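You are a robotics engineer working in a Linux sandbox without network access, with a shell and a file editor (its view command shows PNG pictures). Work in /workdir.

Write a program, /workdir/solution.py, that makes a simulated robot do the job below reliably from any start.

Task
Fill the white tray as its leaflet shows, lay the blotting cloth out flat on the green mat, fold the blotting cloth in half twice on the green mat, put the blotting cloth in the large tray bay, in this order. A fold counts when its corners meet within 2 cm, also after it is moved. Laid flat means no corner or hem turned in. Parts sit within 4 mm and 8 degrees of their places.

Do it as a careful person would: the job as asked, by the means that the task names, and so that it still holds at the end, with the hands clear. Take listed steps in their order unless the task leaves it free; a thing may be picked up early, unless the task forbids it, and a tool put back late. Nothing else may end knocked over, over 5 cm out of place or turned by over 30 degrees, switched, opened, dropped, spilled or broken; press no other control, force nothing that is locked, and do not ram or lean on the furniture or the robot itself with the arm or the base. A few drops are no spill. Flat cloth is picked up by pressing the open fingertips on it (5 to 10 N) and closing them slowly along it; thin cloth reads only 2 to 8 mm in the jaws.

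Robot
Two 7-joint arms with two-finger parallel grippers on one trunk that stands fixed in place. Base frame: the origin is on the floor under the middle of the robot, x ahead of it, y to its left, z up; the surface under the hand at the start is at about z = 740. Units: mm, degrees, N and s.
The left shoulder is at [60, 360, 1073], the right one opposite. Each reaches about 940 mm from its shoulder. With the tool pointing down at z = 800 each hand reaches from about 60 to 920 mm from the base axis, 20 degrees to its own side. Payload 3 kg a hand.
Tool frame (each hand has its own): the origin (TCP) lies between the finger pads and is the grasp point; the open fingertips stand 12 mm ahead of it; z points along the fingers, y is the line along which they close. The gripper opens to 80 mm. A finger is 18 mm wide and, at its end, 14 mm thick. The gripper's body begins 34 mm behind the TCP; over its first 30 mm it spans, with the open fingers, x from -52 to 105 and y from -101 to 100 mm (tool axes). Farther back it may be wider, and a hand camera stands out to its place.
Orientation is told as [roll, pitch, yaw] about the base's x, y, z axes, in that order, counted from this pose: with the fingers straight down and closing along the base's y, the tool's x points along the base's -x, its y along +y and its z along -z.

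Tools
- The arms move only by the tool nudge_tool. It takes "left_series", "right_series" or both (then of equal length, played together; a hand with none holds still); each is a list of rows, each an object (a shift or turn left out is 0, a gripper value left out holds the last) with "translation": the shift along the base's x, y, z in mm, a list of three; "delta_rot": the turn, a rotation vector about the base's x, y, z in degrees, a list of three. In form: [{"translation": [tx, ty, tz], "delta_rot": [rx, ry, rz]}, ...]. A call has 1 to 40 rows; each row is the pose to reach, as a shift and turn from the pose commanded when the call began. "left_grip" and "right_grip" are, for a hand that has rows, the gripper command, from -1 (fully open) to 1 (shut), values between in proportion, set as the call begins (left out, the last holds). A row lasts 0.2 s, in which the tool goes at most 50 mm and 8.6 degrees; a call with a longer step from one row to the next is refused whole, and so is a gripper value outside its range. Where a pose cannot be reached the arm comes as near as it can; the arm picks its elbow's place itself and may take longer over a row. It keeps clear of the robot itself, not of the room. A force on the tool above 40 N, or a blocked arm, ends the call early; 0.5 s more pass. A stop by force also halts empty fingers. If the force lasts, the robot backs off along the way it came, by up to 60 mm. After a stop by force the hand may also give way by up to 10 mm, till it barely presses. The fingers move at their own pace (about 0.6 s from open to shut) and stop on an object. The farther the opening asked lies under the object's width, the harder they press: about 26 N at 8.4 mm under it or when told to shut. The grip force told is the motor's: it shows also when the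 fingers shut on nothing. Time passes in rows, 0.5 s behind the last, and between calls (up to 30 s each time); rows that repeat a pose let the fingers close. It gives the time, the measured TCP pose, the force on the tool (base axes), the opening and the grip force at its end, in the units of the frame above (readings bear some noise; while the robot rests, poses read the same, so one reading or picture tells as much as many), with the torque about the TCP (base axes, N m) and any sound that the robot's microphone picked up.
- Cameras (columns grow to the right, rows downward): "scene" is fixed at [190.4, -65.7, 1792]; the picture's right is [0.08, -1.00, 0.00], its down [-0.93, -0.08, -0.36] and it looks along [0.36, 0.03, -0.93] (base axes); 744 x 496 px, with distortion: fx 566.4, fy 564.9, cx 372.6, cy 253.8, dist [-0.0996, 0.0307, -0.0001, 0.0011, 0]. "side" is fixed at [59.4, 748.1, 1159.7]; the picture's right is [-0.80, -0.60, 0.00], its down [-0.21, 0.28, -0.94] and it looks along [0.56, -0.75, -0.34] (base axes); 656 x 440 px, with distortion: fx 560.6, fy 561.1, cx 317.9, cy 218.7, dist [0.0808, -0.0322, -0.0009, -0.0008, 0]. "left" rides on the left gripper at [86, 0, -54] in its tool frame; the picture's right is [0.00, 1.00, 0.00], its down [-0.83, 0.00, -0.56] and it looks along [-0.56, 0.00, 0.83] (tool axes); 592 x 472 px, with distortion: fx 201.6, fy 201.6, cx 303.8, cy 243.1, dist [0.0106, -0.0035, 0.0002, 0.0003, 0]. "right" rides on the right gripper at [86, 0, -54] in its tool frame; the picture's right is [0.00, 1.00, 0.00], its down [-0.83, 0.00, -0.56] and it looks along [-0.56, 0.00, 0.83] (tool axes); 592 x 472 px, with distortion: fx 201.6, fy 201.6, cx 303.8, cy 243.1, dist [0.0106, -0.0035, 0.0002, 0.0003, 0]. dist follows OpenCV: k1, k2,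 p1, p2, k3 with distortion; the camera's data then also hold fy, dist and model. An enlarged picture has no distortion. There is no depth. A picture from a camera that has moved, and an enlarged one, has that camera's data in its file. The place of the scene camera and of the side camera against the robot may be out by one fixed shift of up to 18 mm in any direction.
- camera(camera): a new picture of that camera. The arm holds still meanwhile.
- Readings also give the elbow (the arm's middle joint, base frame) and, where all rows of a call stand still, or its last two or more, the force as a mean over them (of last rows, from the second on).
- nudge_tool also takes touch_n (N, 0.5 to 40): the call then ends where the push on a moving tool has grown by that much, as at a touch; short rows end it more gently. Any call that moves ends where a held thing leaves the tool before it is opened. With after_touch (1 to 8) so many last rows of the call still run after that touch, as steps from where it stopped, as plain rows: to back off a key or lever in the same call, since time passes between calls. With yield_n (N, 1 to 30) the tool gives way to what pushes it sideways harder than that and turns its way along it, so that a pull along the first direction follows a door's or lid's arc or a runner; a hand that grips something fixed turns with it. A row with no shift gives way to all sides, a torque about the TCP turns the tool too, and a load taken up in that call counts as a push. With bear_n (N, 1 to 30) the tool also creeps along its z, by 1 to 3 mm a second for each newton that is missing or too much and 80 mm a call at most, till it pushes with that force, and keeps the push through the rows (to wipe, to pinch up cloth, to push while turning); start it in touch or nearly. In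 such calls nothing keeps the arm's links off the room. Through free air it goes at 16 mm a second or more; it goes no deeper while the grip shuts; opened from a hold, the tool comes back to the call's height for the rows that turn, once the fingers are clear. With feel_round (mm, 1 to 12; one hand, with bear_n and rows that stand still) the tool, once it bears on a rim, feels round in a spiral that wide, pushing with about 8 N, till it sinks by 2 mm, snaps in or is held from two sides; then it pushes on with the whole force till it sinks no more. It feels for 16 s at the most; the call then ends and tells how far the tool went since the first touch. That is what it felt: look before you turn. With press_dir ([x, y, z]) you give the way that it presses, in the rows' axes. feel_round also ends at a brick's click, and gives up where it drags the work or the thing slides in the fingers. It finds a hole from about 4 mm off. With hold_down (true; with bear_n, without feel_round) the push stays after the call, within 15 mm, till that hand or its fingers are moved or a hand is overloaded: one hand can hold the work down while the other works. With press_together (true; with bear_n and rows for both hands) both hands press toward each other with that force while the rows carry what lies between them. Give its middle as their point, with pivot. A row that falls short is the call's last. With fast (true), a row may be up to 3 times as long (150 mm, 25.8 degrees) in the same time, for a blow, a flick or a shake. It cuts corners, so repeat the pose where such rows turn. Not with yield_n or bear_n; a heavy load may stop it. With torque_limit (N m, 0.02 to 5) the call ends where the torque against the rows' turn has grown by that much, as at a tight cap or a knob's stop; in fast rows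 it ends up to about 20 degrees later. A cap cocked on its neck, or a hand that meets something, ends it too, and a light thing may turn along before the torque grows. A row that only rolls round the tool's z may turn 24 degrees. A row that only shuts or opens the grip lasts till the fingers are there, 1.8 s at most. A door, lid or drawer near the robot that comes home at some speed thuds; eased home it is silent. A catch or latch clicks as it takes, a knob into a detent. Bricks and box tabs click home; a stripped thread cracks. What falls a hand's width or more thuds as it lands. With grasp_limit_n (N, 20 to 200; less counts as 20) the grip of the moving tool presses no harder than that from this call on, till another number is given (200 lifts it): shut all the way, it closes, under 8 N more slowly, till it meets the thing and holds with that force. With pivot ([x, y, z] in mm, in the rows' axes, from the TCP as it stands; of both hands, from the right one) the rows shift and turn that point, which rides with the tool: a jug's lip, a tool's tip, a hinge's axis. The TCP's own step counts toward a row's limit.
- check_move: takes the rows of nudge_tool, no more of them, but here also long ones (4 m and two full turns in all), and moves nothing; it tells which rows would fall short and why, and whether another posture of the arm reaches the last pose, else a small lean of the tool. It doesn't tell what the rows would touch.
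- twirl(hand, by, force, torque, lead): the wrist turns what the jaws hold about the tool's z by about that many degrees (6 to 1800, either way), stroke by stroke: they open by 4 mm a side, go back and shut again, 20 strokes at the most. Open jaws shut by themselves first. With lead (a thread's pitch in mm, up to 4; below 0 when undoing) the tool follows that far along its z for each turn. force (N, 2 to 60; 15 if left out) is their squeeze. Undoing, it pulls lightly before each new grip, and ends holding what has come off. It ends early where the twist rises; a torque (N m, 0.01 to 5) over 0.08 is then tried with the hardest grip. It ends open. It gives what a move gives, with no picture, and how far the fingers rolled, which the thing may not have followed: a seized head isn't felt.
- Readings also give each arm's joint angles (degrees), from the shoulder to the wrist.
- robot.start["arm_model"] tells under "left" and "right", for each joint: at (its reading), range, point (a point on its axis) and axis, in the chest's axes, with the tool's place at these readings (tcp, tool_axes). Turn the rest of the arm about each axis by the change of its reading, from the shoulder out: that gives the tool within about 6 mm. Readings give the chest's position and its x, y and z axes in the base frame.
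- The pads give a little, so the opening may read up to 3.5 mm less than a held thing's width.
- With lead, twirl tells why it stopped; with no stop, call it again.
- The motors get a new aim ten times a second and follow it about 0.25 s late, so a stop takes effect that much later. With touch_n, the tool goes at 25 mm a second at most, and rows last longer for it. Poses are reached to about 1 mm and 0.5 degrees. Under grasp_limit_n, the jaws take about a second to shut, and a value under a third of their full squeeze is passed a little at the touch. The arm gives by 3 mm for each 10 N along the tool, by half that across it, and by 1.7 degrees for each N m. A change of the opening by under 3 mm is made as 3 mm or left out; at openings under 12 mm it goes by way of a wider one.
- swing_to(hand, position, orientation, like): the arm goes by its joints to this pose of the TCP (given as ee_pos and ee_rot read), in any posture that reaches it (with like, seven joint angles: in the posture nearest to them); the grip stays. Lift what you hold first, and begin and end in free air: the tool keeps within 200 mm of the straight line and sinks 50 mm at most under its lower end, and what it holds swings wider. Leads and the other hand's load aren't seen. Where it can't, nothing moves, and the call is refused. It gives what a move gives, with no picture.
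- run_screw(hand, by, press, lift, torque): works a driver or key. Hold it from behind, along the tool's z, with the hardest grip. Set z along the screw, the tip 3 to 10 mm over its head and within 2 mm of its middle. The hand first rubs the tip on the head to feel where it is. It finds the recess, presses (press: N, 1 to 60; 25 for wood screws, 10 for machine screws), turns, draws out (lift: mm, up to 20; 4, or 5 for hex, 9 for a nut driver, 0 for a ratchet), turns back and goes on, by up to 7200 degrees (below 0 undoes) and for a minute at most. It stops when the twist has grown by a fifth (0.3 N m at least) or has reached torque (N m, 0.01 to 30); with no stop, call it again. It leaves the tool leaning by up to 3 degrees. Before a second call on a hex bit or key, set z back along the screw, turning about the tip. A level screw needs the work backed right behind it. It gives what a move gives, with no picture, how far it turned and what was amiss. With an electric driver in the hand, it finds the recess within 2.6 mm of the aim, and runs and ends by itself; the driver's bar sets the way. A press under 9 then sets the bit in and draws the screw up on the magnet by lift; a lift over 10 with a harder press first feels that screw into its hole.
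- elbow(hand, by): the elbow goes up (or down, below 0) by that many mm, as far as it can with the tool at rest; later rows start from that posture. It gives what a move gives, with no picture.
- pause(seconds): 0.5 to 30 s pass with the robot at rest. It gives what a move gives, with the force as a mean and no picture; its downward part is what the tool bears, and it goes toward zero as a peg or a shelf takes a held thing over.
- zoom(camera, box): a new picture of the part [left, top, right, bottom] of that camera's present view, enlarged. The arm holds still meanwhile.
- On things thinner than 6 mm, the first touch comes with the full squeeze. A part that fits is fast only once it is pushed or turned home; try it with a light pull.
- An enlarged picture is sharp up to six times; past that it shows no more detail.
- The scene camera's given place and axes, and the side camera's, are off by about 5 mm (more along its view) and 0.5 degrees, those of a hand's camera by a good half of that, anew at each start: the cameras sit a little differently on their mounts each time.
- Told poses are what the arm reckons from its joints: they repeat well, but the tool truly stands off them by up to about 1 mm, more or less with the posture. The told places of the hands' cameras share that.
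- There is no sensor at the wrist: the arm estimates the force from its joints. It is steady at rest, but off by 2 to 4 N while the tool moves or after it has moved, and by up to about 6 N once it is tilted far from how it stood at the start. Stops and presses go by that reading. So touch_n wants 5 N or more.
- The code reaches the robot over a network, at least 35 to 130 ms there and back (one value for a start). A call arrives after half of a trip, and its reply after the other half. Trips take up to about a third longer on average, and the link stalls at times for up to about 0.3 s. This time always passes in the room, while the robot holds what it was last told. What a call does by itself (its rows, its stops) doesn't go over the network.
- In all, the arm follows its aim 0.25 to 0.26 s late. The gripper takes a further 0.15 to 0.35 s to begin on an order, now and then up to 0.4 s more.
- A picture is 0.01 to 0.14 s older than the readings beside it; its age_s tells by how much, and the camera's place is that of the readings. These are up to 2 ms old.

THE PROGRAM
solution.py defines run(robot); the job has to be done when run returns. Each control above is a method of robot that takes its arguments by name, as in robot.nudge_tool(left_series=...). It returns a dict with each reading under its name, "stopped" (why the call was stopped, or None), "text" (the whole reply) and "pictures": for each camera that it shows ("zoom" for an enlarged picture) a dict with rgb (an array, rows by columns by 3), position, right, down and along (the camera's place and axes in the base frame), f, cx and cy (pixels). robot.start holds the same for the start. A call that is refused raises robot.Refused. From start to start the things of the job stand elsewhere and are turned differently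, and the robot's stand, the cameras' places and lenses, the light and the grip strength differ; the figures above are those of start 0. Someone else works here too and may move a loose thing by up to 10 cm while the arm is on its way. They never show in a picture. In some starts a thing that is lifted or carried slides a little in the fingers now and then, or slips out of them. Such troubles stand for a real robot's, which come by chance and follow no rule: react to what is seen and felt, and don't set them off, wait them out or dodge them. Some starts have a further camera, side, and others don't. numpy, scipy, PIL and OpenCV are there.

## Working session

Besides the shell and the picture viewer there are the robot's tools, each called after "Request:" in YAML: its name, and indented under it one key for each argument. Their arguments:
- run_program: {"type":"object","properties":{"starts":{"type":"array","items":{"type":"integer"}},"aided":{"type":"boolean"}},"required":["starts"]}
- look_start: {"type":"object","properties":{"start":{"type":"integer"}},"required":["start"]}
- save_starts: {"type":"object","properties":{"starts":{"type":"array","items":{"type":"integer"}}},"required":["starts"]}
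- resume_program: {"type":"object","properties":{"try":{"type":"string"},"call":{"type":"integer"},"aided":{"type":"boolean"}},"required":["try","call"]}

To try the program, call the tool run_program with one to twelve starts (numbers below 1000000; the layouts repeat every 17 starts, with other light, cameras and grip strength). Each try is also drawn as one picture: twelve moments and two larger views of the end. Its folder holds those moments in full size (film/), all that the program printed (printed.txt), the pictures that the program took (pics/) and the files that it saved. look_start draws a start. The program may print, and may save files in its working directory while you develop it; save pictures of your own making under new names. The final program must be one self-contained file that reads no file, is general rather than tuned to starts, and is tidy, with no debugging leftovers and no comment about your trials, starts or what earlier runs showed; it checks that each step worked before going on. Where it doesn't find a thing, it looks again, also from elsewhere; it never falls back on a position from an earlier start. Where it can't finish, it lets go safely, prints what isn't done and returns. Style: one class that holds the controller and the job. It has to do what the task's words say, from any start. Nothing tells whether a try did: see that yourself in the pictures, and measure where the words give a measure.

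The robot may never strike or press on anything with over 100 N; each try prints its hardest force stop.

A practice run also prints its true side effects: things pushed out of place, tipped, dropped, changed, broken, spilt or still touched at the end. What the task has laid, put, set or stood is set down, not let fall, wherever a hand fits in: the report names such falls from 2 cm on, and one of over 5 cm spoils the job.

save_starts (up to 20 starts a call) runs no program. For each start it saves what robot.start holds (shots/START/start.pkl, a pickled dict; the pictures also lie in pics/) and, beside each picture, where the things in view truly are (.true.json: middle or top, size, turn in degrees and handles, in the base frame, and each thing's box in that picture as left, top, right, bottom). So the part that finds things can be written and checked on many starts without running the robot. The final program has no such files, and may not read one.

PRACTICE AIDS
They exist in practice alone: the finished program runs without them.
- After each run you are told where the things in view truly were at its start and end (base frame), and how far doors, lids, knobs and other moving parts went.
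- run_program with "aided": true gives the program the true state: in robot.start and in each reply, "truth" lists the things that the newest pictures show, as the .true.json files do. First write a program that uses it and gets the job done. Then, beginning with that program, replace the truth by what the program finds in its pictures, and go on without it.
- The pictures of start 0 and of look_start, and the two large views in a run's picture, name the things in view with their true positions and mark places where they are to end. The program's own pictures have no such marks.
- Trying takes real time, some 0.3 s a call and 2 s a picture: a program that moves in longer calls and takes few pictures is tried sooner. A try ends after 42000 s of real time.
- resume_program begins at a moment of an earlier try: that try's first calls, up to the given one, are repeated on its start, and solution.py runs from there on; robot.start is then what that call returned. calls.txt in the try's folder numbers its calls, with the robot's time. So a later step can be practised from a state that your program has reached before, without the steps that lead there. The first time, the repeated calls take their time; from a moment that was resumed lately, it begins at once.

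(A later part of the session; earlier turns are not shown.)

```bash
cd /workdir; cat dev/p4_look.py dev/p6_parts.py
```

```text
    # ---------------------------------------------------------------- looking

    def view(self, camera, picture):
        """A picture with its camera's place, corrected as far as that is known."""
        rgb = picture["rgb"].astype(np.float32)
        view = corrected({
            "camera": camera, "rgb": rgb, "white": self.white.get(camera, np.full(3, rgb.mean())),
            "hidden": np.zeros(rgb.shape[:2], bool), "shades": {},
            "told": (np.array(picture["position"]), np.c_[picture["right"], picture["down"], picture["along"]]),
            "mount": self.pose(camera)[1] if camera in HANDS else np.eye(3),
            "lens": np.zeros(5) if picture.get("dist") is None else picture["dist"],
            "focal": np.array([picture["f"], picture.get("fy") or picture["f"]]),
            "centre": np.array([picture["cx"], picture["cy"]])}, self.errors[camera])
        if camera not in HANDS:
            return view
        boxes, pose = gripper_boxes(self.width(camera)), self.pose(camera)
        finger = np.array([corner for box in boxes[:3] for corner in product(*box.T)])
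        view["hidden"][int(project(view, carry(pose, boxes[3, 1] * [1, 0, 1]))[1]):] = True
        return hiding(view, [carry(pose, finger * [1, side, 1]) for side in (1, -1)])

    def look(self, camera):
        return self.view(camera, self.robot.camera(camera=camera)["pictures"][camera])

    def zoom(self, middle, half, tiles=1):
        """Enlarged scene pictures that together show the bench within half of the middle."""
        scene = self.view("scene", self.overview)
        size = np.array(scene["rgb"].shape[1::-1])
        corners = project(scene, at_height(middle, BENCH) + rectangle(*np.multiply(half, [2, 2]), 10, step=50)[:, :3])
        low, high = corners.min(axis=0).clip(0, size - 40), corners.max(axis=0).clip(40, size)
        views, part = [], (high - low) / tiles
        for place in product(range(tiles), repeat=2):
            box = np.r_[(low + part * place - 4).clip(0), (low + part * place + part + 4).clip(0, size)]
            reply = self.robot.zoom(camera="scene", box=box.astype(int).tolist())
            views.append(self.view("scene", reply["pictures"]["zoom"]))
        return views

    def look_from(self, hand, point, yaw=0.0):
        """A picture from a hand whose fingertips stand at that point."""
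        self.park([other(hand)])
        self.travel({hand: self.tips(hand, point, yaw)}, opening=80)
        return self.look(hand)

    def look_at(self, point):
        hand = "left" if point[1] > -20 else "right"
        return self.look_from(hand, at_height(point, BENCH + 170) - [60, 0, 0])

    def calibrate(self):
        """Find mat and tray, and from views of both work out how each camera sits and tints."""
        for aside in (290, 170, 420, 290):
            self.park()
            self.errors = {camera: np.zeros(6) for camera in self.errors}
            self.overview = self.robot.camera(camera="scene")["pictures"]["scene"]
            scene = [self.view("scene", self.overview)]
            told = search(scene, "mat", np.array([550, -200, BENCH]), (280, 550), range(-4, 5))[1]
            told = fit(scene, "mat", told, (12, 6, 3, 2), leeway=(20, 0, 0))[0]
            middle, views = np.array([np.clip(told[0] - 20, 450, 560), told[1], BENCH]), []
            for hand, y, yaws in (("left", aside + 20, (0, -90, -170)), ("right", 130, (0, 170, 90)),
                                  ("right", -120, (90,))):
                views += [self.look_from(hand, middle + [0, y, 228], yaw) for yaw in yaws]
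            self.park()
            mat = fit(views[3:], "mat", search(views[3:4], "mat", at_height(told, BENCH), 50, range(-2, 3))[1])
            self.errors["scene"][:3] = mat[0] - told
            beside = mat[0] + [-20, aside, 0]
            views += self.zoom(mat[0], 240) + self.zoom(beside, 250)
            errors, poses = fit_cameras(views, {"mat": mat}, self.errors)
            chosen = views[0], views[3], views[-1]
            poses["tray"] = max((search([corrected(view, errors[view["camera"]])], "tray", beside, 160, range(0, 360, 2))
                                 for view in chosen), key=lambda found: found[0])[1]
            errors, poses = fit_cameras(views, poses, errors)
            chosen = [corrected(view, errors[view["camera"]]) for view in chosen]
            if all(agreement([view], "tray", poses["tray"]) > 0.68 for view in chosen):
                floor = carry(poses["tray"], rectangle(100, 100, TRAY_FLOOR, BAY)[:, :3])
                for view in chosen:
                    colours = sample(view["rgb"], project(view, floor)[None])[0]
                    self.white[view["camera"]] = np.nanmedian(colours, axis=0) * BENCH_TO_TRAY
                self.errors, self.things, self.tray_home = errors, poses, poses["tray"]
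                return
        raise Unfinished("the mat and the tray were not found")

    def may_lie(self, thing, points):
        """Where a thing is to be sought: the leaflet behind the tray, all else in front of the leaflet."""
        ahead = local(self.things["mat"], points)
        if thing == "tray":
            return ahead[..., 0] < 250
        if thing == "leaflet":
            return (ahead[..., 0] > 170) & (ahead[..., 1] > 250) & (beyond_tray(self.things["tray"], points) > 15)
        return local(self.things["leaflet"], points)[..., 0] < 10

    def sightings(self, thing):
        """Ever wider looks for a thing, each giving its pose or None."""
        known, allowed = self.things.get(thing), partial(self.may_lie, thing)
        level = [0, 0, 8 * (thing == "brush")]
        if known is not None:
            yield find(self.scene, thing, known[0], 25, heading(known[1][:, 0]))
        if thing != "cup":
            yield find(self.scene, thing, carry(self.things["mat"], WORK_MIDDLE) + level, WORK_HALF, allowed=allowed)
        if known is not None:
            yield find([self.look_at(known[0])], thing, known[0], 25)
        for spot in carry(self.things["mat"], [[170, 570, 0], [170, 330, 0], [0, 500, 0], [50, 100, 0]]):
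            yield find([self.look_at(spot)], thing, spot + level, 200, allowed=allowed)

    def survey(self, *names):
        """Take new pictures of the bench and find these things anew."""
        self.park()
        self.scene = self.zoom(carry(self.things["mat"], WORK_MIDDLE), WORK_HALF, tiles=2)
        for thing in names:
            pose = next((pose for pose in self.sightings(thing) if pose is not None), None)
            if pose is None:
                raise Unfinished(f"the {thing} was not found")
            self.remember(thing, pose)

    def remember(self, thing, pose):
        """Note a thing's pose; what has been put in the tray goes with it."""
        tray = self.things["tray"]
        if thing == "tray":
            if norm(pose[0] - tray[0]) > 15:
                self.tray_home = pose
            for part in self.filled:
                self.things[part] = chain(pose, chain(inverse(tray), self.things[part]))
        if thing in ("tray", "plate", "cup"):
            raised = thing != "tray" and beyond_tray(tray, pose[0]) == 0
            pose = placed(*pose[0][:2], heading(pose[1][:, 0]), BENCH + TRAY_FLOOR * raised)
        self.things[thing] = pose

    def still_there(self, view, thing):
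        """Take a thing's pose from a hand's view; False if it is not where it was thought to be."""
        before = self.things[thing]
        if thing == "tray":
            cloth = cv2.dilate((shade(view, "teal") > 0.35).astype(np.uint8), np.ones((3, 3), np.uint8))
            view = hiding(view, [carry(self.things[part], SOLIDS[part]) for part in ("plate", "cup")])
            view["hidden"] |= cloth > 0
        pose = fit([view], thing, before, leeway=(0.3 * (thing == "tray"), 0, 0))
        if thing in ("plate", "cup") and agreement([view], thing, pose) < 0.62:
            pose = fit([view], thing, pose, (8, 5, 2.5, 1.5), leeway=(4, 6, 6) if thing == "plate" else (3, 0, 0))
        if agreement([view], thing, pose) < 0.42:
            pose = find([view], thing, before[0], 125, heading(before[1][:, 0]), partial(self.may_lie, thing))
            if pose is None:
                raise Unfinished(f"the {thing} was lost from sight")
        self.remember(thing, pose)
        return norm((pose[0] - before[0])[:2]) < 7

    def measure_brush(self):
        """The brush may rest on other things: views from two sides give its height and slope."""
        pose = self.things["brush"]
        hand = "left" if pose[0][1] > -20 else "right"
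        side = 1 if hand == "left" else -1
        foot = at_height(carry(pose, [-25, 0, 0]), BENCH)
        aside = 140 * side * (side * pose[1][0, 0] * pose[1][1, 0] > 0.2)
        views = [self.look_from(hand, foot + [-60, aside, 100]), self.look_from(hand, foot + [-15, 0, 140], -90 * side)]
        for reaches in ((14, 8, 4, 2), (4, 2, 1.5)):
            pose = tip_first(views, fit(views + self.scene, "brush", pose, reaches, leeway=(12, 0, 6)))
        if sum(agreement([view], "brush", pose) for view in views) < 0.75:
            raise Unfinished("the brush was lost from sight")
        self.things["brush"] = pose

    def see_cloth(self, middle=None):
        """The cloth's outline, sought near the middle if one is given and else on the whole bench."""
        self.park()
        outline = None if middle is None else cloth_outline(self.zoom(middle, 210), middle, 260)
        if outline is None or np.abs(outline - middle).max() > 200:
            self.survey("tray")
            middle = carry(self.things["mat"], WORK_MIDDLE)
            outline = cloth_outline(self.scene, middle, WORK_HALF)
        for spot in carry(self.things["mat"], [[0, 550, 0], [0, 0, 0], [0, 280, 0]]):
            if outline is None:
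                outline = cloth_outline([self.look_at(spot)], spot, 260)
        if outline is None:
            raise Unfinished("the cloth was not found")
        self.cloth = outline
        return outline

    def corners(self, outline):
        """An outline's corners: near left, near right, far right, far left."""
        ways = np.array([[-1, 1, 0], [-1, -1, 0], [1, -1, 0], [1, 1, 0]]) @ self.things["mat"][1].T
        return [outline[np.argmax(outline @ way)] + way * 0.7 for way in ways]

    def edge_point(self, point, outward):
        """Where a finger's width of the cloth ends, going outward along a line through the point."""
        offsets = self.cloth - point
        return point + outward * (offsets[np.abs(offsets @ np.cross(UP, outward)) < 10] @ outward).max()

    def cloth_rim(self, view):
        """How strongly a view shows cloth just inside and just outside the outline last seen."""
        outline = self.cloth + UP
        inward = np.cross(UP, np.roll(outline, -8, axis=0) - np.roll(outline, 8, axis=0))
        inward /= np.linalg.norm(inward, axis=1, keepdims=True) + 1e-9
        return (sample(shade(view, "teal"), project(view, outline + k * inward)[None])[0] for k in (6, -6))

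    def check_cloth(self, view):
        """Make sure that the cloth's edges are where they were: those near a hand, or else those seen from above."""
        inside, outside = self.cloth_rim(view)
        near = np.isfinite(inside - outside) & (np.linalg.norm((self.cloth - view["place"])[:, :2], axis=1) < 100)
        if near.any() and ((inside - outside)[near] > 0.15).mean() > 0.6:
            return
        inside, outside = self.cloth_rim(self.zoom(self.cloth.mean(axis=0), 210)[0])
        if ((inside > 0.5) & (outside < 0.5)).mean() < 0.15 or (outside > 0.5).mean() > 0.03:
            raise Unfinished("the cloth has been moved")

    # ---------------------------------------------------------------- planning grasps

    def obstacles(self, *but):
        return np.vstack([carry(pose, SOLIDS[name]) for name, pose in self.things.items()
                          if name in SOLIDS and name not in but])

    @staticmethod
    def room(pose, opening, points):
        """The gripper's clearance at a pose and on its way down to it."""
        gaps = [clearance((pose[0] + UP * rise, pose[1]), opening, points) for rise in (0, 20)]
        return min(gaps + [lowest(pose, opening)[1] - BENCH - 12])

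    def strain(self, hand, pose):
        """What it costs the arm to hold a pose; infinite where it can't."""
        if not self.reaches(hand, pose):
            return np.inf
        yaw, lean = yaw_and_lean(pose[1])
        return (0.1 * norm(lean) + 0.05 * max(0, abs(self.roll(hand, pose[0], yaw)) - 90)
                + 0.1 * max(0, 15 - self.spare_reach(hand, pose)))

    def grasps(self, thing):
        """Ways to take a part, each as its cost, the gripper's pose and the part's pose in the gripper."""
        pose = self.things[thing]
        offsets, spins, rolls = {
            "plate": ((0, -10, 10, -18, 18), (0, 180), (0,)),
            "cup": ((0,), range(0, 360, 15), (0,)),
            "brush": (range(-50, 41, 10), (0, 180), (0, -4, 4, -8, 8, -12, 12, -18, 18))}[thing]
        for offset, spin, pitch, roll in product(offsets, spins, (0, -8, 8, -16, 16, -24, 24), rolls):
            yaw = heading(pose[1][:, 0]) + spin
            rot = tool_rot(yaw, (pitch * toward(yaw) + roll * toward(yaw + 90))[:2])
            if thing == "brush":
                tcp = carry(pose, [offset, 0, 0]) - (TIP - 7) * rot[:, 2]
                shallow = max(0.0, BENCH - 0.7 - lowest((tcp, rot), 12)[0])
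                tcp, axis = tcp - shallow * rot[:, 2], pose[1][:, 0]
                across = unit(np.cross(axis, rot[:, 2]))
                part = pose[0], np.c_[axis, across, np.cross(axis, across)]
                cost = 0.004 * (offset - 5) ** 2 + 0.2 * abs(roll) + 2 * shallow if shallow < 4 else np.inf
            else:
                point = carry(pose, [offset, 0, 8.5 if thing == "plate" else 24])
                tcp = point - TIP * rot[:, 2]
                tcp = tcp + UP * (point[2] - lowest((tcp, rot), 0)[0])
                part = pose if thing == "plate" else placed(*pose[0][:2], yaw, pose[0][2])
                cost = 0.2 * abs(offset)
            if cost < np.inf:
                yield cost + 0.1 * abs(pitch), (tcp, rot), chain(inverse((tcp, rot)), part)

    def places(self, thing):
        """The poses in which a part sits in the tray as the leaflet shows."""
        spins = {"plate": (0, 180), "cup": range(0, 360, 15), "brush": (0,)}[thing]
        return [chain(self.things["tray"], (np.array(PLACES[thing]), turn(UP * spin))) for spin in spins]

    def spare_places(self, thing):
        """Free spots on the mat, to put a part down for a while."""
        spots = carry(self.things["mat"], list(product((-80, 0, 80), (80, 20, -40, -100), [4.5 * (thing == "brush")])))
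        free = [spot for spot in spots if np.linalg.norm((self.obstacles(thing) - spot)[:, :2], axis=1).min() > 110]
        return [(spot, turn(UP * yaw)) for spot in free[:4] for yaw in range(0, 360, 45)]

    def plan(self, thing, places):
        """The best hand, gripper pose, hold and place (by its number) to move a part; None if there is none."""
        points, picks, best = self.obstacles(thing), [], (np.inf, None)
        for cost, pose, held in self.grasps(thing):
            costs = {hand: cost + self.strain(hand, pose) for hand in HANDS}
            if min(costs.values()) == np.inf:
                continue
            gap = min(self.room(pose, JAWS[thing][1], points), clearance(pose, JAWS[thing][0], points))
            if gap > 0.5:
                picks += [(costs[hand] + max(0, 6 - gap), hand, pose, held) for hand in HANDS]
        for cost, hand, pose, held in sorted(picks, key=lambda pick: pick[0]):
            for number, place in enumerate(places):
                end = chain(place, inverse(held))
                total = cost + self.strain(hand, end) + 0.004 * norm(turn_vector(end[1] @ pose[1].T))
                if total < best[0] and (gap := self.room((end[0] + UP * 3, end[1]), JAWS[thing][2], points)) > 0.5:
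                    total += max(0, 3 - gap)
                    best = min(best, (total, (hand, pose, held, number)), key=lambda option: option[0])
        return best[1]

    # ---------------------------------------------------------------- moving parts

    def hover(self, hand, thing, pose, opening, height):
        """Stand over a pose at a thing and look; returns the pose set right by what the hand sees."""
        fixed = chain(inverse(self.things[thing]), pose)
        self.park([other(hand)])
        self.travel({hand: (at_height(pose[0], BENCH + height), pose[1])}, opening=opening)
        if not self.still_there(self.look(hand), thing):
            raise Unfinished(f"the {thing} has been moved")
        return pose if thing == "brush" else chain(self.things[thing], fixed)

    def lower(self, hand, pose):
        """Go down to a pose, gently at the end; returns how far short of it something stopped the hand."""
        if self.move({hand: [(at_height(pose[0], self.aim[hand][0][2]), pose[1]), (pose[0] + UP * 14, pose[1])]}, 14):
            self.move({hand: pose}, 4, touch_n=7)
        return self.pose(hand)[0][2] - pose[0][2]

    def holds(self, hand, thing):
        return -5 < self.width(hand) - JAWS[thing][0] < 3.5

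    def carry_part(self, hand, thing, held, goal):
        """Carry a part to a pose of the gripper, as low as the things in the way allow."""
        start, points = self.aim[hand], self.obstacles(thing)
        low, high = SOLIDS[thing].min(axis=0) - 10, SOLIDS[thing].max(axis=0) + [10, 10, 100]
        shares = np.linspace(0, 1, 17)
        for rise, late in product((0, 15, 35, 60, 110), (1, 2.5)):
            ends = [(at_height(point, max(start[0][2], goal[0][2]) + rise), rot) for point, rot in (start, goal)]
            path = [(a[0], b[1]) for a, b in zip(self.between(hand, *ends, ease(shares)),
                                                 self.between(hand, *ends, ease(shares) ** late))]
            inside = (local(chain(pose, held), points) for pose in path[3:])
            if (all(clearance(pose, JAWS[thing][0], points) > 8 for pose in path[3:])
                    and not any(((low < near) & (near < high)).all(axis=1).any() for near in inside)):
                break
        short = norm(goal[0] - start[0]) < 10 and norm(turn_vector(goal[1] @ start[1].T)) < 5
        if not self.move({hand: goal if short else path + [goal]}, 30) or not self.holds(hand, thing):
            raise Unfinished(f"the {thing} left the fingers")

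    def line_up(self, hand, thing, held, places, number):
        """Lift a part and bring it over its place; returns the gripper's pose for setting it down."""
        self.shift([hand], UP * 32, 8)
        for height in (30, 30, 110, 30, 110, 30):
            goal = chain(places(thing)[number], inverse(held))
            self.carry_part(hand, thing, held, (goal[0] + UP * height, goal[1]))
            self.things[thing] = chain(self.pose(hand), held)
            with suppress(Unfinished):
                if places != self.places or self.still_there(self.look(hand), "tray") and height == 30:
                    return chain(places(thing)[number], inverse(held))
        raise Unfinished("the tray was lost from sight")

    def move_part(self, thing, places):
        """Take a part and set it down at one of its places. Returns False if no grasp can do that."""
        plan = self.plan(thing, places(thing))
        if plan is None:
            return False
        hand, pose, held, number = plan
        pose = self.hover(hand, thing, pose, JAWS[thing][1], 85 if thing == "cup" else 60)
        if self.lower(hand, pose) > 3:
            raise Unfinished(f"something lies in the way to the {thing}")
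        self.grip([hand], 0)
        try:
            if not self.holds(hand, thing):
                raise Unfinished(f"the {thing} was not caught")
            pose = self.line_up(hand, thing, held, places, number)
        finally:
            self.grip([hand], 0)
            if self.holds(hand, thing):
                self.lower(hand, (pose[0] + UP * (thing == "plate"), pose[1]))
            self.things[thing] = chain(pose, held)
            self.grip([hand], max(JAWS[thing][2], self.width(hand) + 6), 3)
            self.shift([hand], UP * 45, 12)
        return True

    def rake(self, thing, pull, spots, opening):
        """Draw a thing along, the fingertips behind it at the best of the spots (point, distance, cost)."""
        points, others, options = self.obstacles(), self.obstacles(thing, "leaflet"), []
        for (spot, distance, cost), hand, pitch, gap in product(spots, HANDS, range(0, 25, 4), (11, 13, 16, 20)):
            rot = tool_rot(heading(-pull), -pull[:2] * pitch)
            tcp = spot - pull * gap - TIP * rot[:, 2]
            pose = tcp + UP * (spot[2] - lowest((tcp, rot), opening)[0]), rot
            by = pull * (gap - 9 + max(12, distance))
            room = min(self.room(pose, opening, points), clearance((pose[0] + by, rot), opening, others))
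            if room > 0.3:
                options.append((cost + self.strain(hand, pose) + 2 * max(0, 4 - room), hand, pose, by))
        cost, hand, pose, by = min(options, key=lambda option: option[0], default=(np.inf,) * 4)
        if cost == np.inf:
            return False
        if self.lower(hand, self.hover(hand, thing, pose, opening, 60)) > 3:
            raise Unfinished(f"the fingers did not get behind the {thing}")
        self.shift([hand], by, 4)
        self.shift([hand], -pull * 3 + UP * 45, 12)
        return True

    def shift_rest(self):
        """Draw the brush rest a little toward the robot, once only. Returns whether it did."""
        if self.rest_shifted:
            return False
        rest = self.things["rest"]
        pull = rest[1][:, 1] * -np.sign(rest[1][:, 1] @ self.things["leaflet"][1][:, 0])
        self.rest_shifted = self.rake("rest", pull, [(rest[0] - pull * 15 + UP * 12, 38, 0)], 80)
        return self.rest_shifted

    def draw_out(self, thing):
        """Make room for the gripper's body between a part and the leaflet. Returns False if that can't be done."""
        pose, leaflet = self.things[thing], self.things["leaflet"]
        pull = -leaflet[1][:, 0]
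        if thing != "brush":
            behind = pose[0] - pull * ((pose[0] - carry(pose, SOLIDS[thing])) @ pull).max()
            return self.rake(thing, pull, [(behind + UP * 8, 84 + local(leaflet, pose[0])[0], 0)], 30)
        others, spots, least = local(leaflet, self.obstacles("brush", "leaflet")), [], np.inf
        for s in range(-50, 51, 5):
            spot = carry(pose, [s, 0, 0])
            swept = line((s - 14 if s > 0 else -85, 0, 0), (85 if s > 0 else s + 14, 0, 0))[:, :3]
            ahead, beside, _ = (local(leaflet, carry(pose, swept))[:, None] - others).T
            free = ahead[(np.abs(beside) < 6) & (ahead > 0)].min(initial=200) - 26
            wanted = 74 + local(leaflet, spot)[0]
            least = min(least, wanted - free)
            spots.append((spot - pull * 4.5 - UP * min(6.0, spot[2] - BENCH - 1.5), min(wanted, free),
                          0.03 * abs(s) + 0.3 * max(0, wanted - free)))
        return least > 18 and self.shift_rest() or self.rake("brush", pull, spots, 0) or self.shift_rest()

    def brush_over_plate(self):
        """Heights over the bench of those points of the brush that lie within the plate's outline."""
        brush = local(self.things["plate"], carry(self.things["brush"], SOLIDS["brush"]))
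        return brush[(np.abs(brush[:, :2]) < [42, 27]).all(axis=1), 2]

    def misplaced(self, thing, slack):
        """Whether a part, as last seen, is off its place in the tray by more than the slack."""
        point, rot = chain(inverse(self.things["tray"]), self.things[thing])
        angle = {"plate": wrap(heading(rot[:, 0]), 180), "cup": 0, "brush": heading(rot[:, 0])}[thing]
        return norm((point - PLACES[thing])[:2]) > slack or abs(angle) > 1.8 * slack

    def fetch(self, thing):
        """One step toward getting a part into the tray."""
        if thing == "plate" and len(self.brush_over_plate()):
            self.measure_brush()
            if (self.brush_over_plate() > 16).any():
                if self.move_part("brush", self.spare_places) or self.draw_out("brush"):
                    return
                raise Unfinished("no way to take the brush off the plate was found")
        if thing == "brush":
            self.measure_brush()
        on_mat = (np.abs(local(self.things["mat"], self.things[thing][0])[:2]) < 130).all()
        if not (self.move_part(thing, self.places) or not on_mat and self.move_part(thing, self.spare_places)
                or self.draw_out(thing)):
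            raise Unfinished(f"no way to take the {thing} was found")

    def make_room(self):
        """Slide the tray a little where it leaves too little room for the work; True if it did."""
        tray, home, mat = self.things["tray"], self.tray_home, self.things["mat"]
        loose = np.vstack([self.obstacles("tray", *self.filled), self.cloth])[::3]
        rim = rectangle(*TRAY_SIZE, 0, step=400)[:, :3]
        pinches = self.line_grasp(*self.cloth_edge(), PINCH / 2 + HEM).values()

        def cost(pose):
            free = local(mat, carry(pose, rim))[:, 1].min() + MAT_SIZE[1] / 2
            gap = beyond_tray(pose, loose).min()
            room = min(clearance(pinch, PINCH, carry(pose, FULL_TRAY)) for pinch in pinches)
            shift, spin = norm(pose[0] - tray[0]), norm(turn_vector(pose[1] @ tray[1].T))
            return (max(0, 318 - free) + 2 * max(0, 18 - gap) + 4 * max(0, 7 - room)
                    + 0.1 * shift + 0.3 * spin + 5 * (shift + spin > 0))

        goals = [(home[0] + [dx, dy, 0], turn(UP * spin) @ home[1]) for dx in (0, -12, -24, 12)
                 for dy in range(-44, 45, 4) for spin in range(-20, 21, 5) if np.hypot(dx, dy) < 45]
        goal, options = min([tray] + goals, key=cost), []
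        if goal is tray:
            return False
        for (u, v, yaw), spin, hand in product(((0, 153, 0), (100, 60, 90), (-100, 60, 90)), (0, 180), HANDS):
            hold = np.array([u, v, TIP + 6.5]), tool_rot(yaw + spin)
            start, end = chain(tray, hold), chain(goal, hold)
            options.append((self.strain(hand, start) + self.strain(hand, end) - 0.05 * norm(end[0] - start[0])
                            + max(0, 5 - self.room(start, 24, self.obstacles("tray"))), hand, hold))
        _, hand, hold = min(options, key=lambda option: option[0])
        if self.lower(hand, self.hover(hand, "tray", chain(tray, hold), 24, 70)) > 3:
            raise Unfinished("the fingers did not get over the tray's wall")
        self.grip([hand], 0)
        self.move({hand: chain(goal, hold)}, 6)
        self.grip([hand], 24, 3)
        self.shift([hand], UP * 45, 15)
        self.remember("tray", goal)
        self.tray_home = home
        return True

    def fill_tray(self, slack=2.8):
        """Bring each part to its place, looking at the bench again after every move."""
        self.filled = []
        self.survey("tray", "leaflet", "rest", *PLACES)
        for thing in PLACES:
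            for count in range(10):
                if not self.misplaced(thing, slack if count < 4 else 3.6):
                    break
                self.attempt(self.fetch, thing)
                self.survey("tray", "leaflet", "rest", *(part for part in PLACES if part not in self.filled))
            else:
                raise Unfinished(f"the {thing} is not in its place")
            self.filled.append(thing)
```

```bash
cd /workdir; cat dev/p1_shapes.py dev/p3_vision.py
```

```text
def placed(x, y, yaw, z=BENCH):
    """The pose of a thing that stands level."""
    return np.array([x, y, z], float), turn(UP * yaw)


def carry(pose, points):
    """Points of a thing's own frame, in the base frame."""
    return np.asarray(points, float) @ pose[1].T + pose[0]


def local(pose, points):
    return (np.asarray(points, float) - pose[0]) @ pose[1]


def chain(a, b):
    """Pose b, given in the frame of pose a, in the base frame."""
    return carry(a, b[0]), a[1] @ b[1]


def inverse(pose):
    return -pose[0] @ pose[1], pose[1].T


def line(a, b, step=4.0):
    """Points along a line, each followed by the line's direction."""
    a, b = np.array(a, float), np.array(b, float)
    count = max(2, int(round(norm(b - a) / step)) + 1)
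    return np.c_[np.linspace(a, b, count), np.tile(unit(b - a), (count, 1))]


def rectangle(length, width, z, centre=(0.0, 0.0), step=4.0, trim=0.0):
    """A level rectangle, run round anticlockwise."""
    corners = np.array([[-1, -1, 0], [1, -1, 0], [1, 1, 0], [-1, 1, 0]]) * [length / 2, width / 2, 0]
    corners = corners + [*centre, z]
    sides = zip(corners, np.roll(corners, -1, axis=0))
    return np.vstack([line(a + trim * unit(b - a), b - trim * unit(b - a), step) for a, b in sides])


def circle(radius, z, centre=(0.0, 0.0), count=40):
    angle = np.arange(count) * 2 * np.pi / count
    c, s = np.cos(angle), np.sin(angle)
    return np.c_[centre[0] + radius * c, centre[1] + radius * s, 0 * c + z, -s, c, 0 * c]


def hull_points(*outlines):
    return np.vstack(outlines)[:, :3]


# The things in their own frames (origin in the middle of the underside).
TRAY_SIZE, TRAY_FLOOR, TRAY_WALL = (204.0, 310.0), 4.0, 13.7
POCKET, RING, BAY, BAY_SIZE = (-40.0, -84.0), (58.0, -84.0), (0.0, 54.0), (196.0, 194.0)
PLACES = {"plate": (*POCKET, TRAY_FLOOR), "cup": (*RING, TRAY_FLOOR), "brush": (0.0, -134.5, 22.8)}
MAT_SIZE = (390.0, 400.0)
WORK_MIDDLE, WORK_HALF = (90.0, 250.0, 0.0), (320.0, 480.0)   # the bench's working area, from the mat
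LEAFLET_SLOPE = 0.565
SOLIDS = {
    "tray": hull_points(
        rectangle(204, 310, TRAY_WALL), rectangle(196, 302, TRAY_WALL),
        rectangle(196, 4, TRAY_WALL, (0, -45)), rectangle(98, 68, 8.5, POCKET), circle(30, 10.5, RING),
        *(rectangle(8, 25, z, (u, -134.5)) for u in (-60, 35) for z in (15, 25))),
    "plate": hull_points(*(rectangle(85, 55, z) for z in (1, 8, 15)), rectangle(55, 28, 15)),
    "cup": hull_points(*(circle(22.5 + z / 20, z) for z in (1, 10, 20, 30, 40, 50)), circle(12, 50)),
    "rest": hull_points(rectangle(115, 32, 7),
                        *(rectangle(10, 30, z, (u, 0)) for u in (-47, 47) for z in (15, 25))),
    "brush": hull_points(*(line((-85, y, z), (85, y, z)) for y, z in ((-4, 0), (4, 0), (0, 4), (0, -4)))),
    "leaflet": hull_points(*(line((z * LEAFLET_SLOPE, -210, z), (z * LEAFLET_SLOPE, 210, z), 8)
                             for z in range(0, 265, 8))),
}
FULL_TRAY = np.vstack([SOLIDS["tray"]] + [SOLIDS[part] + place for part, place in PLACES.items()])

# For each part: its width in the jaws, their opening to take it, and their opening to let it go.
JAWS = {"plate": (55, 70, 63), "cup": (49, 72, 62), "brush": (8, 20, 14)}


def beyond_tray(tray, points):
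    """How far points lie outside the outline of a tray at that pose."""
    return np.linalg.norm((np.abs(local(tray, points)[..., :2]) - np.divide(TRAY_SIZE, 2)).clip(0), axis=-1)


def gripper_boxes(opening):
    """The gripper as boxes (low corner, high corner) in its tool frame, for y >= 0; fingers first."""
    half = opening / 2
    return np.array([
        [[-9, half, -8], [9, half + 14.5, TIP]],
        [[-10, half, -24], [10, half + 21, -8]],
        [[-11, half, -36], [11, half + 26, -24]],
        [[-15, 0, -43], [15, 98, -35]],
        [[-20, 0, -113], [20, 103, -43]],
        [[-56, 0, -86], [-20, 20, -46]],
        [[20, 0, -90], [110, 14, -50]],
        [[-50, 0, -260], [50, 50, -113]]], float)


def clearance(pose, opening, points):
    """Least distance between the gripper and the points; negative where they reach into it."""
    near = local(pose, points)
    near = near[(np.abs(near[:, :2]) < 150).all(axis=1)]
    if not len(near):
        return 40.0
    near[:, 1] = np.abs(near[:, 1])
    boxes = gripper_boxes(opening)
    gaps = np.maximum(boxes[:, None, 0] - near, near - boxes[:, None, 1])
    inside = gaps.max(axis=2)
    return min(40.0, float(np.where(inside < 0, inside, np.linalg.norm(gaps.clip(0), axis=2)).min()))


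def lowest(pose, opening):
    """Heights of the fingers' lowest point and of the body's."""
    boxes, up = gripper_boxes(opening), pose[1][2].copy()
    up[1] = -abs(up[1])
    heights = pose[0][2] + np.minimum(boxes[:, 0] * up, boxes[:, 1] * up).sum(axis=1)
    return heights[0], heights[2:].min()


def flipped(edges):
    return edges * [1, 1, 1, -1, -1, -1]


def brush_side(side):
    """One flank of the brush's yellow handle, which thickens toward the tip (+x)."""
    s = np.arange(-82.0, 29.0, 3.0)
    radius = np.interp(s, [-85, -60, -30, 0, 31], [2.6, 3.3, 3.95, 4.5, 4.5])
    return np.c_[s, side * radius, 0 * s, 0 * s - side, 0 * s, 0 * s]


BENCH_TO_TRAY = np.array([0.79, 0.815, 0.835])   # colour of the bench against the tray's floor

# What each thing looks like: a shade (see below), the height of its chief edges, and its edges,
# each running with the brighter side on its left.
LOOKS = {
    "mat": ("grey", 0.0, flipped(rectangle(*MAT_SIZE, 0, step=8, trim=10))),
    "tray": ("grey", TRAY_WALL, np.vstack([
        rectangle(204, 310, TRAY_WALL, trim=6), flipped(rectangle(196, 302, TRAY_WALL, trim=6)),
        line((-92, -47, 13.5), (92, -47, 13.5)), line((92, -43, 13.5), (-92, -43, 13.5)),
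        rectangle(98, 68, 8.5, POCKET, 6, 10), circle(30, 10.5, RING, 30)])),
    "plate": ("blue", 15.0, np.vstack([
        rectangle(85, 55, 15, step=2, trim=7),
        *(circle(10.3, 15, (u, v), 14) for u in (-27, 0, 27) for v in (-12.5, 12.5))])),
    "cup": ("metal", 50.0, np.vstack([flipped(circle(23.8, 50, count=60)), circle(25.2, 50, count=20)])),
    "brush": ("yellow", 0.0, np.vstack([
        brush_side(1), brush_side(-1),
        line((-85, 1.2, 0), (-85, -1.2, 0), 0.5), line((31, -2.5, 0), (31, 2.5, 0), 1)])),
    "rest": ("brown", 7.0, rectangle(115, 32, 6, step=3, trim=4)),
    "leaflet": ("grey", 0.0, np.vstack([
        line((0, 205, 1), (0, -205, 1)),
        line((3, -210, 5), (20, -210, 35), 2), line((20, 210, 35), (3, 210, 5), 2)])),
}


def shade(view, name):
    """A picture in which one kind of surface is bright; colours count with the bench as (1, 1, 1)."""
    if name not in view["shades"]:
        r, g, b = np.moveaxis(view["rgb"] / view["white"], 2, 0)
        level = (r + g + b) / 3 + 0.08
        image = {
            "grey": lambda: np.log(level),
            "metal": lambda: np.log(level.clip(0, 1.25)),
            "blue": lambda: ((b - np.maximum(r, g)) / level * 6).clip(0, 1) * (1.05 - level).clip(0.2),
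            "yellow": lambda: ((np.minimum(r, g) - b) / level.clip(0.75) - 0.2).clip(0, 0.8),
            "brown": lambda: ((r - b) / level).clip(0, 0.6),
            "teal": lambda: np.minimum((g - r - (b - g).clip(0)) / level * 3.6, (b - 0.3) / 0.55).clip(0, 1),
        }[name]()
        image = cv2.GaussianBlur(image.astype(np.float32), (0, 0), 0.7)
        image[view["hidden"]] = np.nan
        view["shades"][name] = image
    return view["shades"][name]


def hiding(view, solids):
    """The view without what these solids, each given by points, cover in it."""
    hidden = view["hidden"].astype(np.uint8)
    for points in solids:
        cv2.fillConvexPoly(hidden, cv2.convexHull(project(view, points).clip(-4000, 4000).astype(np.int32)), 1)
    return dict(view, hidden=hidden > 0, shades={})


def corrected(view, error):
    """The view with its camera shifted and turned on its mount."""
    place, axes = view["told"]
    mount = view["mount"]
    return dict(view, place=place + mount @ error[:3], axes=turn(mount @ error[3:]) @ axes)


def project(view, points):
    """Pixels (column, row) of points in the base frame."""
    x, y, z = np.moveaxis((points - view["place"]) @ view["axes"], -1, 0)
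    x, y = x / np.maximum(z, 1), y / np.maximum(z, 1)
    k1, k2, p1, p2, k3 = view["lens"]
    r = np.minimum(x * x + y * y, 4)
    gain = 1 + k1 * r + k2 * r ** 2 + k3 * r ** 3
    bent = [x * gain + 2 * p1 * x * y + p2 * (r + 2 * x * x), y * gain + p1 * (r + 2 * y * y) + 2 * p2 * x * y]
    return np.stack(bent, -1) * view["focal"] + view["centre"]


def pixel_size(view, point):
    return max(20.0, float((point - view["place"]) @ view["axes"][:, 2])) / view["focal"][0]


def sample(image, pixels):
    pixels = pixels.astype(np.float32)
    return cv2.remap(image, pixels[..., 0], pixels[..., 1], cv2.INTER_LINEAR, borderValue=np.nan)


def top_view(views, name, middle, half, cell):
    """A shade as seen from straight above on the middle's level, and the point that each cell shows."""
    steps = [np.arange(-int(h / cell), int(h / cell) + 1) * cell for h in np.broadcast_to(half, 2)]
    grid = middle + np.stack(np.meshgrid(*steps, 0.0, indexing="ij"), -1)[:, :, 0]
    top = np.full(grid.shape[:2], np.nan, np.float32)
    for view in views:
        image, blur = shade(view, name), 0.4 * cell / pixel_size(view, middle)
        if blur > 0.6:
            image = cv2.GaussianBlur(image, (0, 0), blur)
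        top = np.where(np.isnan(top), sample(image, project(view, grid)), top)
    return top, grid


def search(views, thing, middle, half, yaws, allowed=None):
    """The level pose near the middle at which a thing's edges best match the views, and its score."""
    name, height, edges = LOOKS[thing]
    size = np.linalg.norm(edges[:, :2], axis=1).max()
    cell = 1.0 if size < 100 else 2.0
    rim = int(size / cell) + 1
    top, grid = top_view(views, name, middle + UP * height, np.add(half, rim * cell), cell)
    slope = np.nan_to_num(np.stack(np.gradient(cv2.GaussianBlur(top, (0, 0), 0.8)), -1))
    slope = (slope / (np.linalg.norm(slope, axis=2, keepdims=True) + 0.04)).astype(np.float32)
    grid, best = grid[rim:-rim, rim:-rim], (-1.0, None)
    weight = 1.0 if allowed is None else allowed(grid)
    for yaw in yaws:
        rot, pattern = turn(UP * yaw), np.zeros((2 * rim + 1, 2 * rim + 1, 2), np.float32)
        cells = np.round(edges[:, :3] @ rot.T / cell).astype(int) + rim
        np.add.at(pattern, (cells[:, 0], cells[:, 1]), np.cross(UP, edges[:, 3:] @ rot.T)[:, :2])
        scores = cv2.matchTemplate(slope, pattern, cv2.TM_CCORR) / len(edges) * weight
        peak = np.unravel_index(scores.argmax(), scores.shape)
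        if scores[peak] > best[0]:
            best = float(scores[peak]), placed(*grid[peak][:2], yaw, middle[2])
    return best


def edges_seen(view, thing, pose):
    """A thing's edges in its own frame; the plate's rim shows only on the sides away from the camera."""
    edges = LOOKS[thing][2]
    if thing != "plate":
        return edges
    rim = (np.abs(edges[:, :2]) > [42, 27]).any(axis=1)
    facing = (np.cross(edges[:, 3:], UP) * (local(pose, view["place"]) - edges[:, :3])).sum(axis=1) > 0
    return edges[~(rim & facing)]


def edge_hits(view, thing, pose, reach):
    """Where edges really lie, up to reach from their places: points, pixels, normals, pixels a mm, share seen."""
    edges = edges_seen(view, thing, pose)
    points, way = edges[:, :3], edges[:, 3:]
    pixels, ahead, left = (project(view, carry(pose, points + step)) for step in (0, way, np.cross(UP, way)))
    along = (ahead - pixels) / (np.linalg.norm(ahead - pixels, axis=1, keepdims=True) + 1e-9)
    normals = along[:, ::-1] * [1, -1]
    scale = np.abs(((left - pixels) * normals).sum(axis=1))
    limit = np.clip(reach * scale, 1.5, 60)
    steps = np.arange(-2 * int(limit.max()) - 5, 2 * int(limit.max()) + 6) / 2
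    across = pixels[:, None] + steps[:, None] * normals[:, None]
    profile = sum(sample(shade(view, LOOKS[thing][0]), across + k * along[:, None]) for k in (-1, 0, 1)) / 3
    rise, steps = profile[:, 4:] - profile[:, :-4], steps[2:-2]
    within = np.abs(steps) <= limit[:, None]
    visible = (np.isfinite(rise) | ~within).all(axis=1)
    rise = np.nan_to_num(rise)
    peak = np.where(within, rise, -1).argmax(axis=1).clip(1, len(steps) - 2)
    before, top, after = (rise[np.arange(len(rise)), peak + k] for k in (-1, 0, 1))
    offset = steps[peak] + 0.25 * (before - after) / np.minimum(before - 2 * top + after, -1e-6)
    good = visible & (top > 0.03) & (top >= np.maximum(before, after))
    return points[good], (pixels + offset[:, None] * normals)[good], normals[good], scale[good], visible.mean()


def misfit(view, pose, hits, slack):
    """How far the edges lie from their hits, in units of slack (mm), or of a pixel where that is more."""
    points, pixels, normals, scale, _ = hits
    return ((project(view, carry(pose, points)) - pixels) * normals).sum(axis=1) / np.maximum(0.8, slack * scale)


def agreement(views, thing, pose):
    """The share of a thing's visible edges that the views bear out."""
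    close = seen = 0.0
    for view in views:
        hits = edge_hits(view, thing, pose, 3.0)
        close += (np.abs(misfit(view, pose, hits, 0.8)) < 1.1).sum() / len(edges_seen(view, thing, pose))
        seen += hits[-1]
    return close / max(seen, 0.35)


def nudged(pose, by):
    """A pose shifted by x, y, z, then rolled, pitched and yawed."""
    return pose[0] + by[:3], turn(UP * by[5]) @ pose[1] @ turn([by[3], by[4], 0])


def fit(views, thing, pose, reaches=(5.0, 2.5, 1.5), leeway=(0.0, 0.0, 0.0)):
    """Fit a thing's pose to its edges in the views; leeway tells how far it may rise, roll and pitch."""
    spread, by = np.array([10, 10, *leeway, 10]) + 1e-3, np.zeros(6)
    for reach in reaches:
        hits = [edge_hits(view, thing, nudged(pose, by), reach) for view in views]
        by = spread * least_squares(
            lambda x: np.concatenate([x] + [misfit(view, nudged(pose, x * spread), hit, reach / 4)
                                            for view, hit in zip(views, hits)]),
            by / spread, loss="cauchy", max_nfev=20).x
    return nudged(pose, by)


def tip_first(views, pose):
    """The brush's pose, turned end for end if ferrule and tuft show beyond the handle's other end."""
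    def contrast(pose):
        spots = carry(pose, [[(s, y, 0) for s in range(38, 78, 2)] for y in (0, -8, 8)])
        levels = np.hstack([sample(shade(view, "grey"), project(view, spots)) for view in views])
        return np.nanmean(np.append(np.abs(levels[1:] - levels[0]).min(axis=0), 0))

    return max(pose, (carry(pose, [-54, 0, 0]), pose[1] @ turn(UP * 180)), key=contrast)


def find(views, thing, middle, half, yaw=None, allowed=None):
    """A thing's pose within half of the middle, turned about as told or any way; None if it isn't there."""
    step, period = {"tray": (3, 360), "brush": (2, 360), "cup": (360, 360), "leaflet": (1, 0)}.get(thing, (4, 180))
    if thing == "leaflet":
        yaws = range(-20, 21)
    elif yaw is None or thing == "cup":
        yaws = range(0, period, step)
    else:
        yaws = yaw + step * np.arange(-(30 // step), 30 // step + 1)
    pose = fit(views, thing, search(views, thing, middle, half, yaws, allowed)[1])
    if thing == "brush":
        pose = fit(views, thing, tip_first(views, pose))
    return pose if agreement(views, thing, pose) > 0.58 else None


def fit_cameras(views, poses, errors):
    """Fit the cameras' errors and the things' poses together, so that all views agree."""
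    cameras, things = list(errors), list(poses)
    spread = np.concatenate([[15] * 3 + [0.6] * 3 if c == "scene" else [3] * 3 + [0.35] * 3 for c in cameras]
                            + [[20, 20, 3]] * len(things))
    x = np.concatenate([errors[c] for c in cameras] + [np.zeros(3)] * len(things)) / spread

    def unpack(x):
        found = dict(zip(cameras, (x * spread)[:6 * len(cameras)].reshape(-1, 6)))
        moves = (x * spread)[6 * len(cameras):].reshape(-1, 3)
        return found, {thing: nudged(poses[thing], np.insert(by, 2, [0, 0, 0])) for thing, by in zip(things, moves)}

    def pairs(x):
        found, moved = unpack(x)
        for view in views:
            view = corrected(view, found[view["camera"]])
            yield from ((view, thing, pose) for thing, pose in moved.items())

    for reach in (12.0, 7.0, 4.0, 2.5, 1.5, 1.5):
        hits = [edge_hits(*pair, reach) for pair in pairs(x)]
        x = least_squares(
            lambda x: np.concatenate([x] + [misfit(view, pose, hit, reach / 4)
                                            for (view, _, pose), hit in zip(pairs(x), hits)]),
            x, loss="cauchy", max_nfev=12).x
    return unpack(x)


def cloth_outline(views, middle, half, height=1.0):
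    """The outline of the largest cloth-coloured patch near the middle, anticlockwise; None if there is none."""
    top, grid = top_view(views, "teal", at_height(middle, BENCH + height), half, 0.7)
    mask = (cv2.GaussianBlur(np.nan_to_num(top), (0, 0), 1.2) > 0.5).astype(np.uint8)
    mask = cv2.morphologyEx(mask, cv2.MORPH_CLOSE, np.ones((5, 5), np.uint8))
    contours = cv2.findContours(mask, cv2.RETR_EXTERNAL, cv2.CHAIN_APPROX_NONE)[0]
    cells = max(contours, key=cv2.contourArea, default=None)
    if cells is None or cv2.contourArea(cells) < 12000:
        return None
    outline = grid[cells[:, 0, 1], cells[:, 0, 0]] - UP * height
    return outline if area(outline) > 0 else outline[::-1]


def edge_shift(view, point, outward):
    """How much farther out than at that point a view shows the cloth's edge; 0 if it shows none."""
    steps = np.arange(-10, 10.5, 0.5)
    spots = point + UP + steps[:, None, None] * outward + np.arange(-6, 7, 2)[:, None] * np.cross(UP, outward)
    profile = sample(shade(view, "teal"), project(view, spots)).mean(axis=1)
    fall = np.nan_to_num(profile[:-6] - profile[6:])
    return float(np.average(steps[3:-3], weights=(fall - 0.6 * fall.max()).clip(0))) if fall.max() > 0.2 else 0.0


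def corner_angle(outline, corner):
    """The angle that an outline makes at a corner, over 25 mm of both edges."""
    outline = np.roll(outline, -np.linalg.norm(outline - corner, axis=1).argmin(), axis=0)
    return abs(wrap(heading(outline[36] - outline[0]) - heading(outline[-36] - outline[0])))


def area(outline):
    return np.cross(outline, np.roll(outline, -1, axis=0))[:, 2].sum() / 2
```

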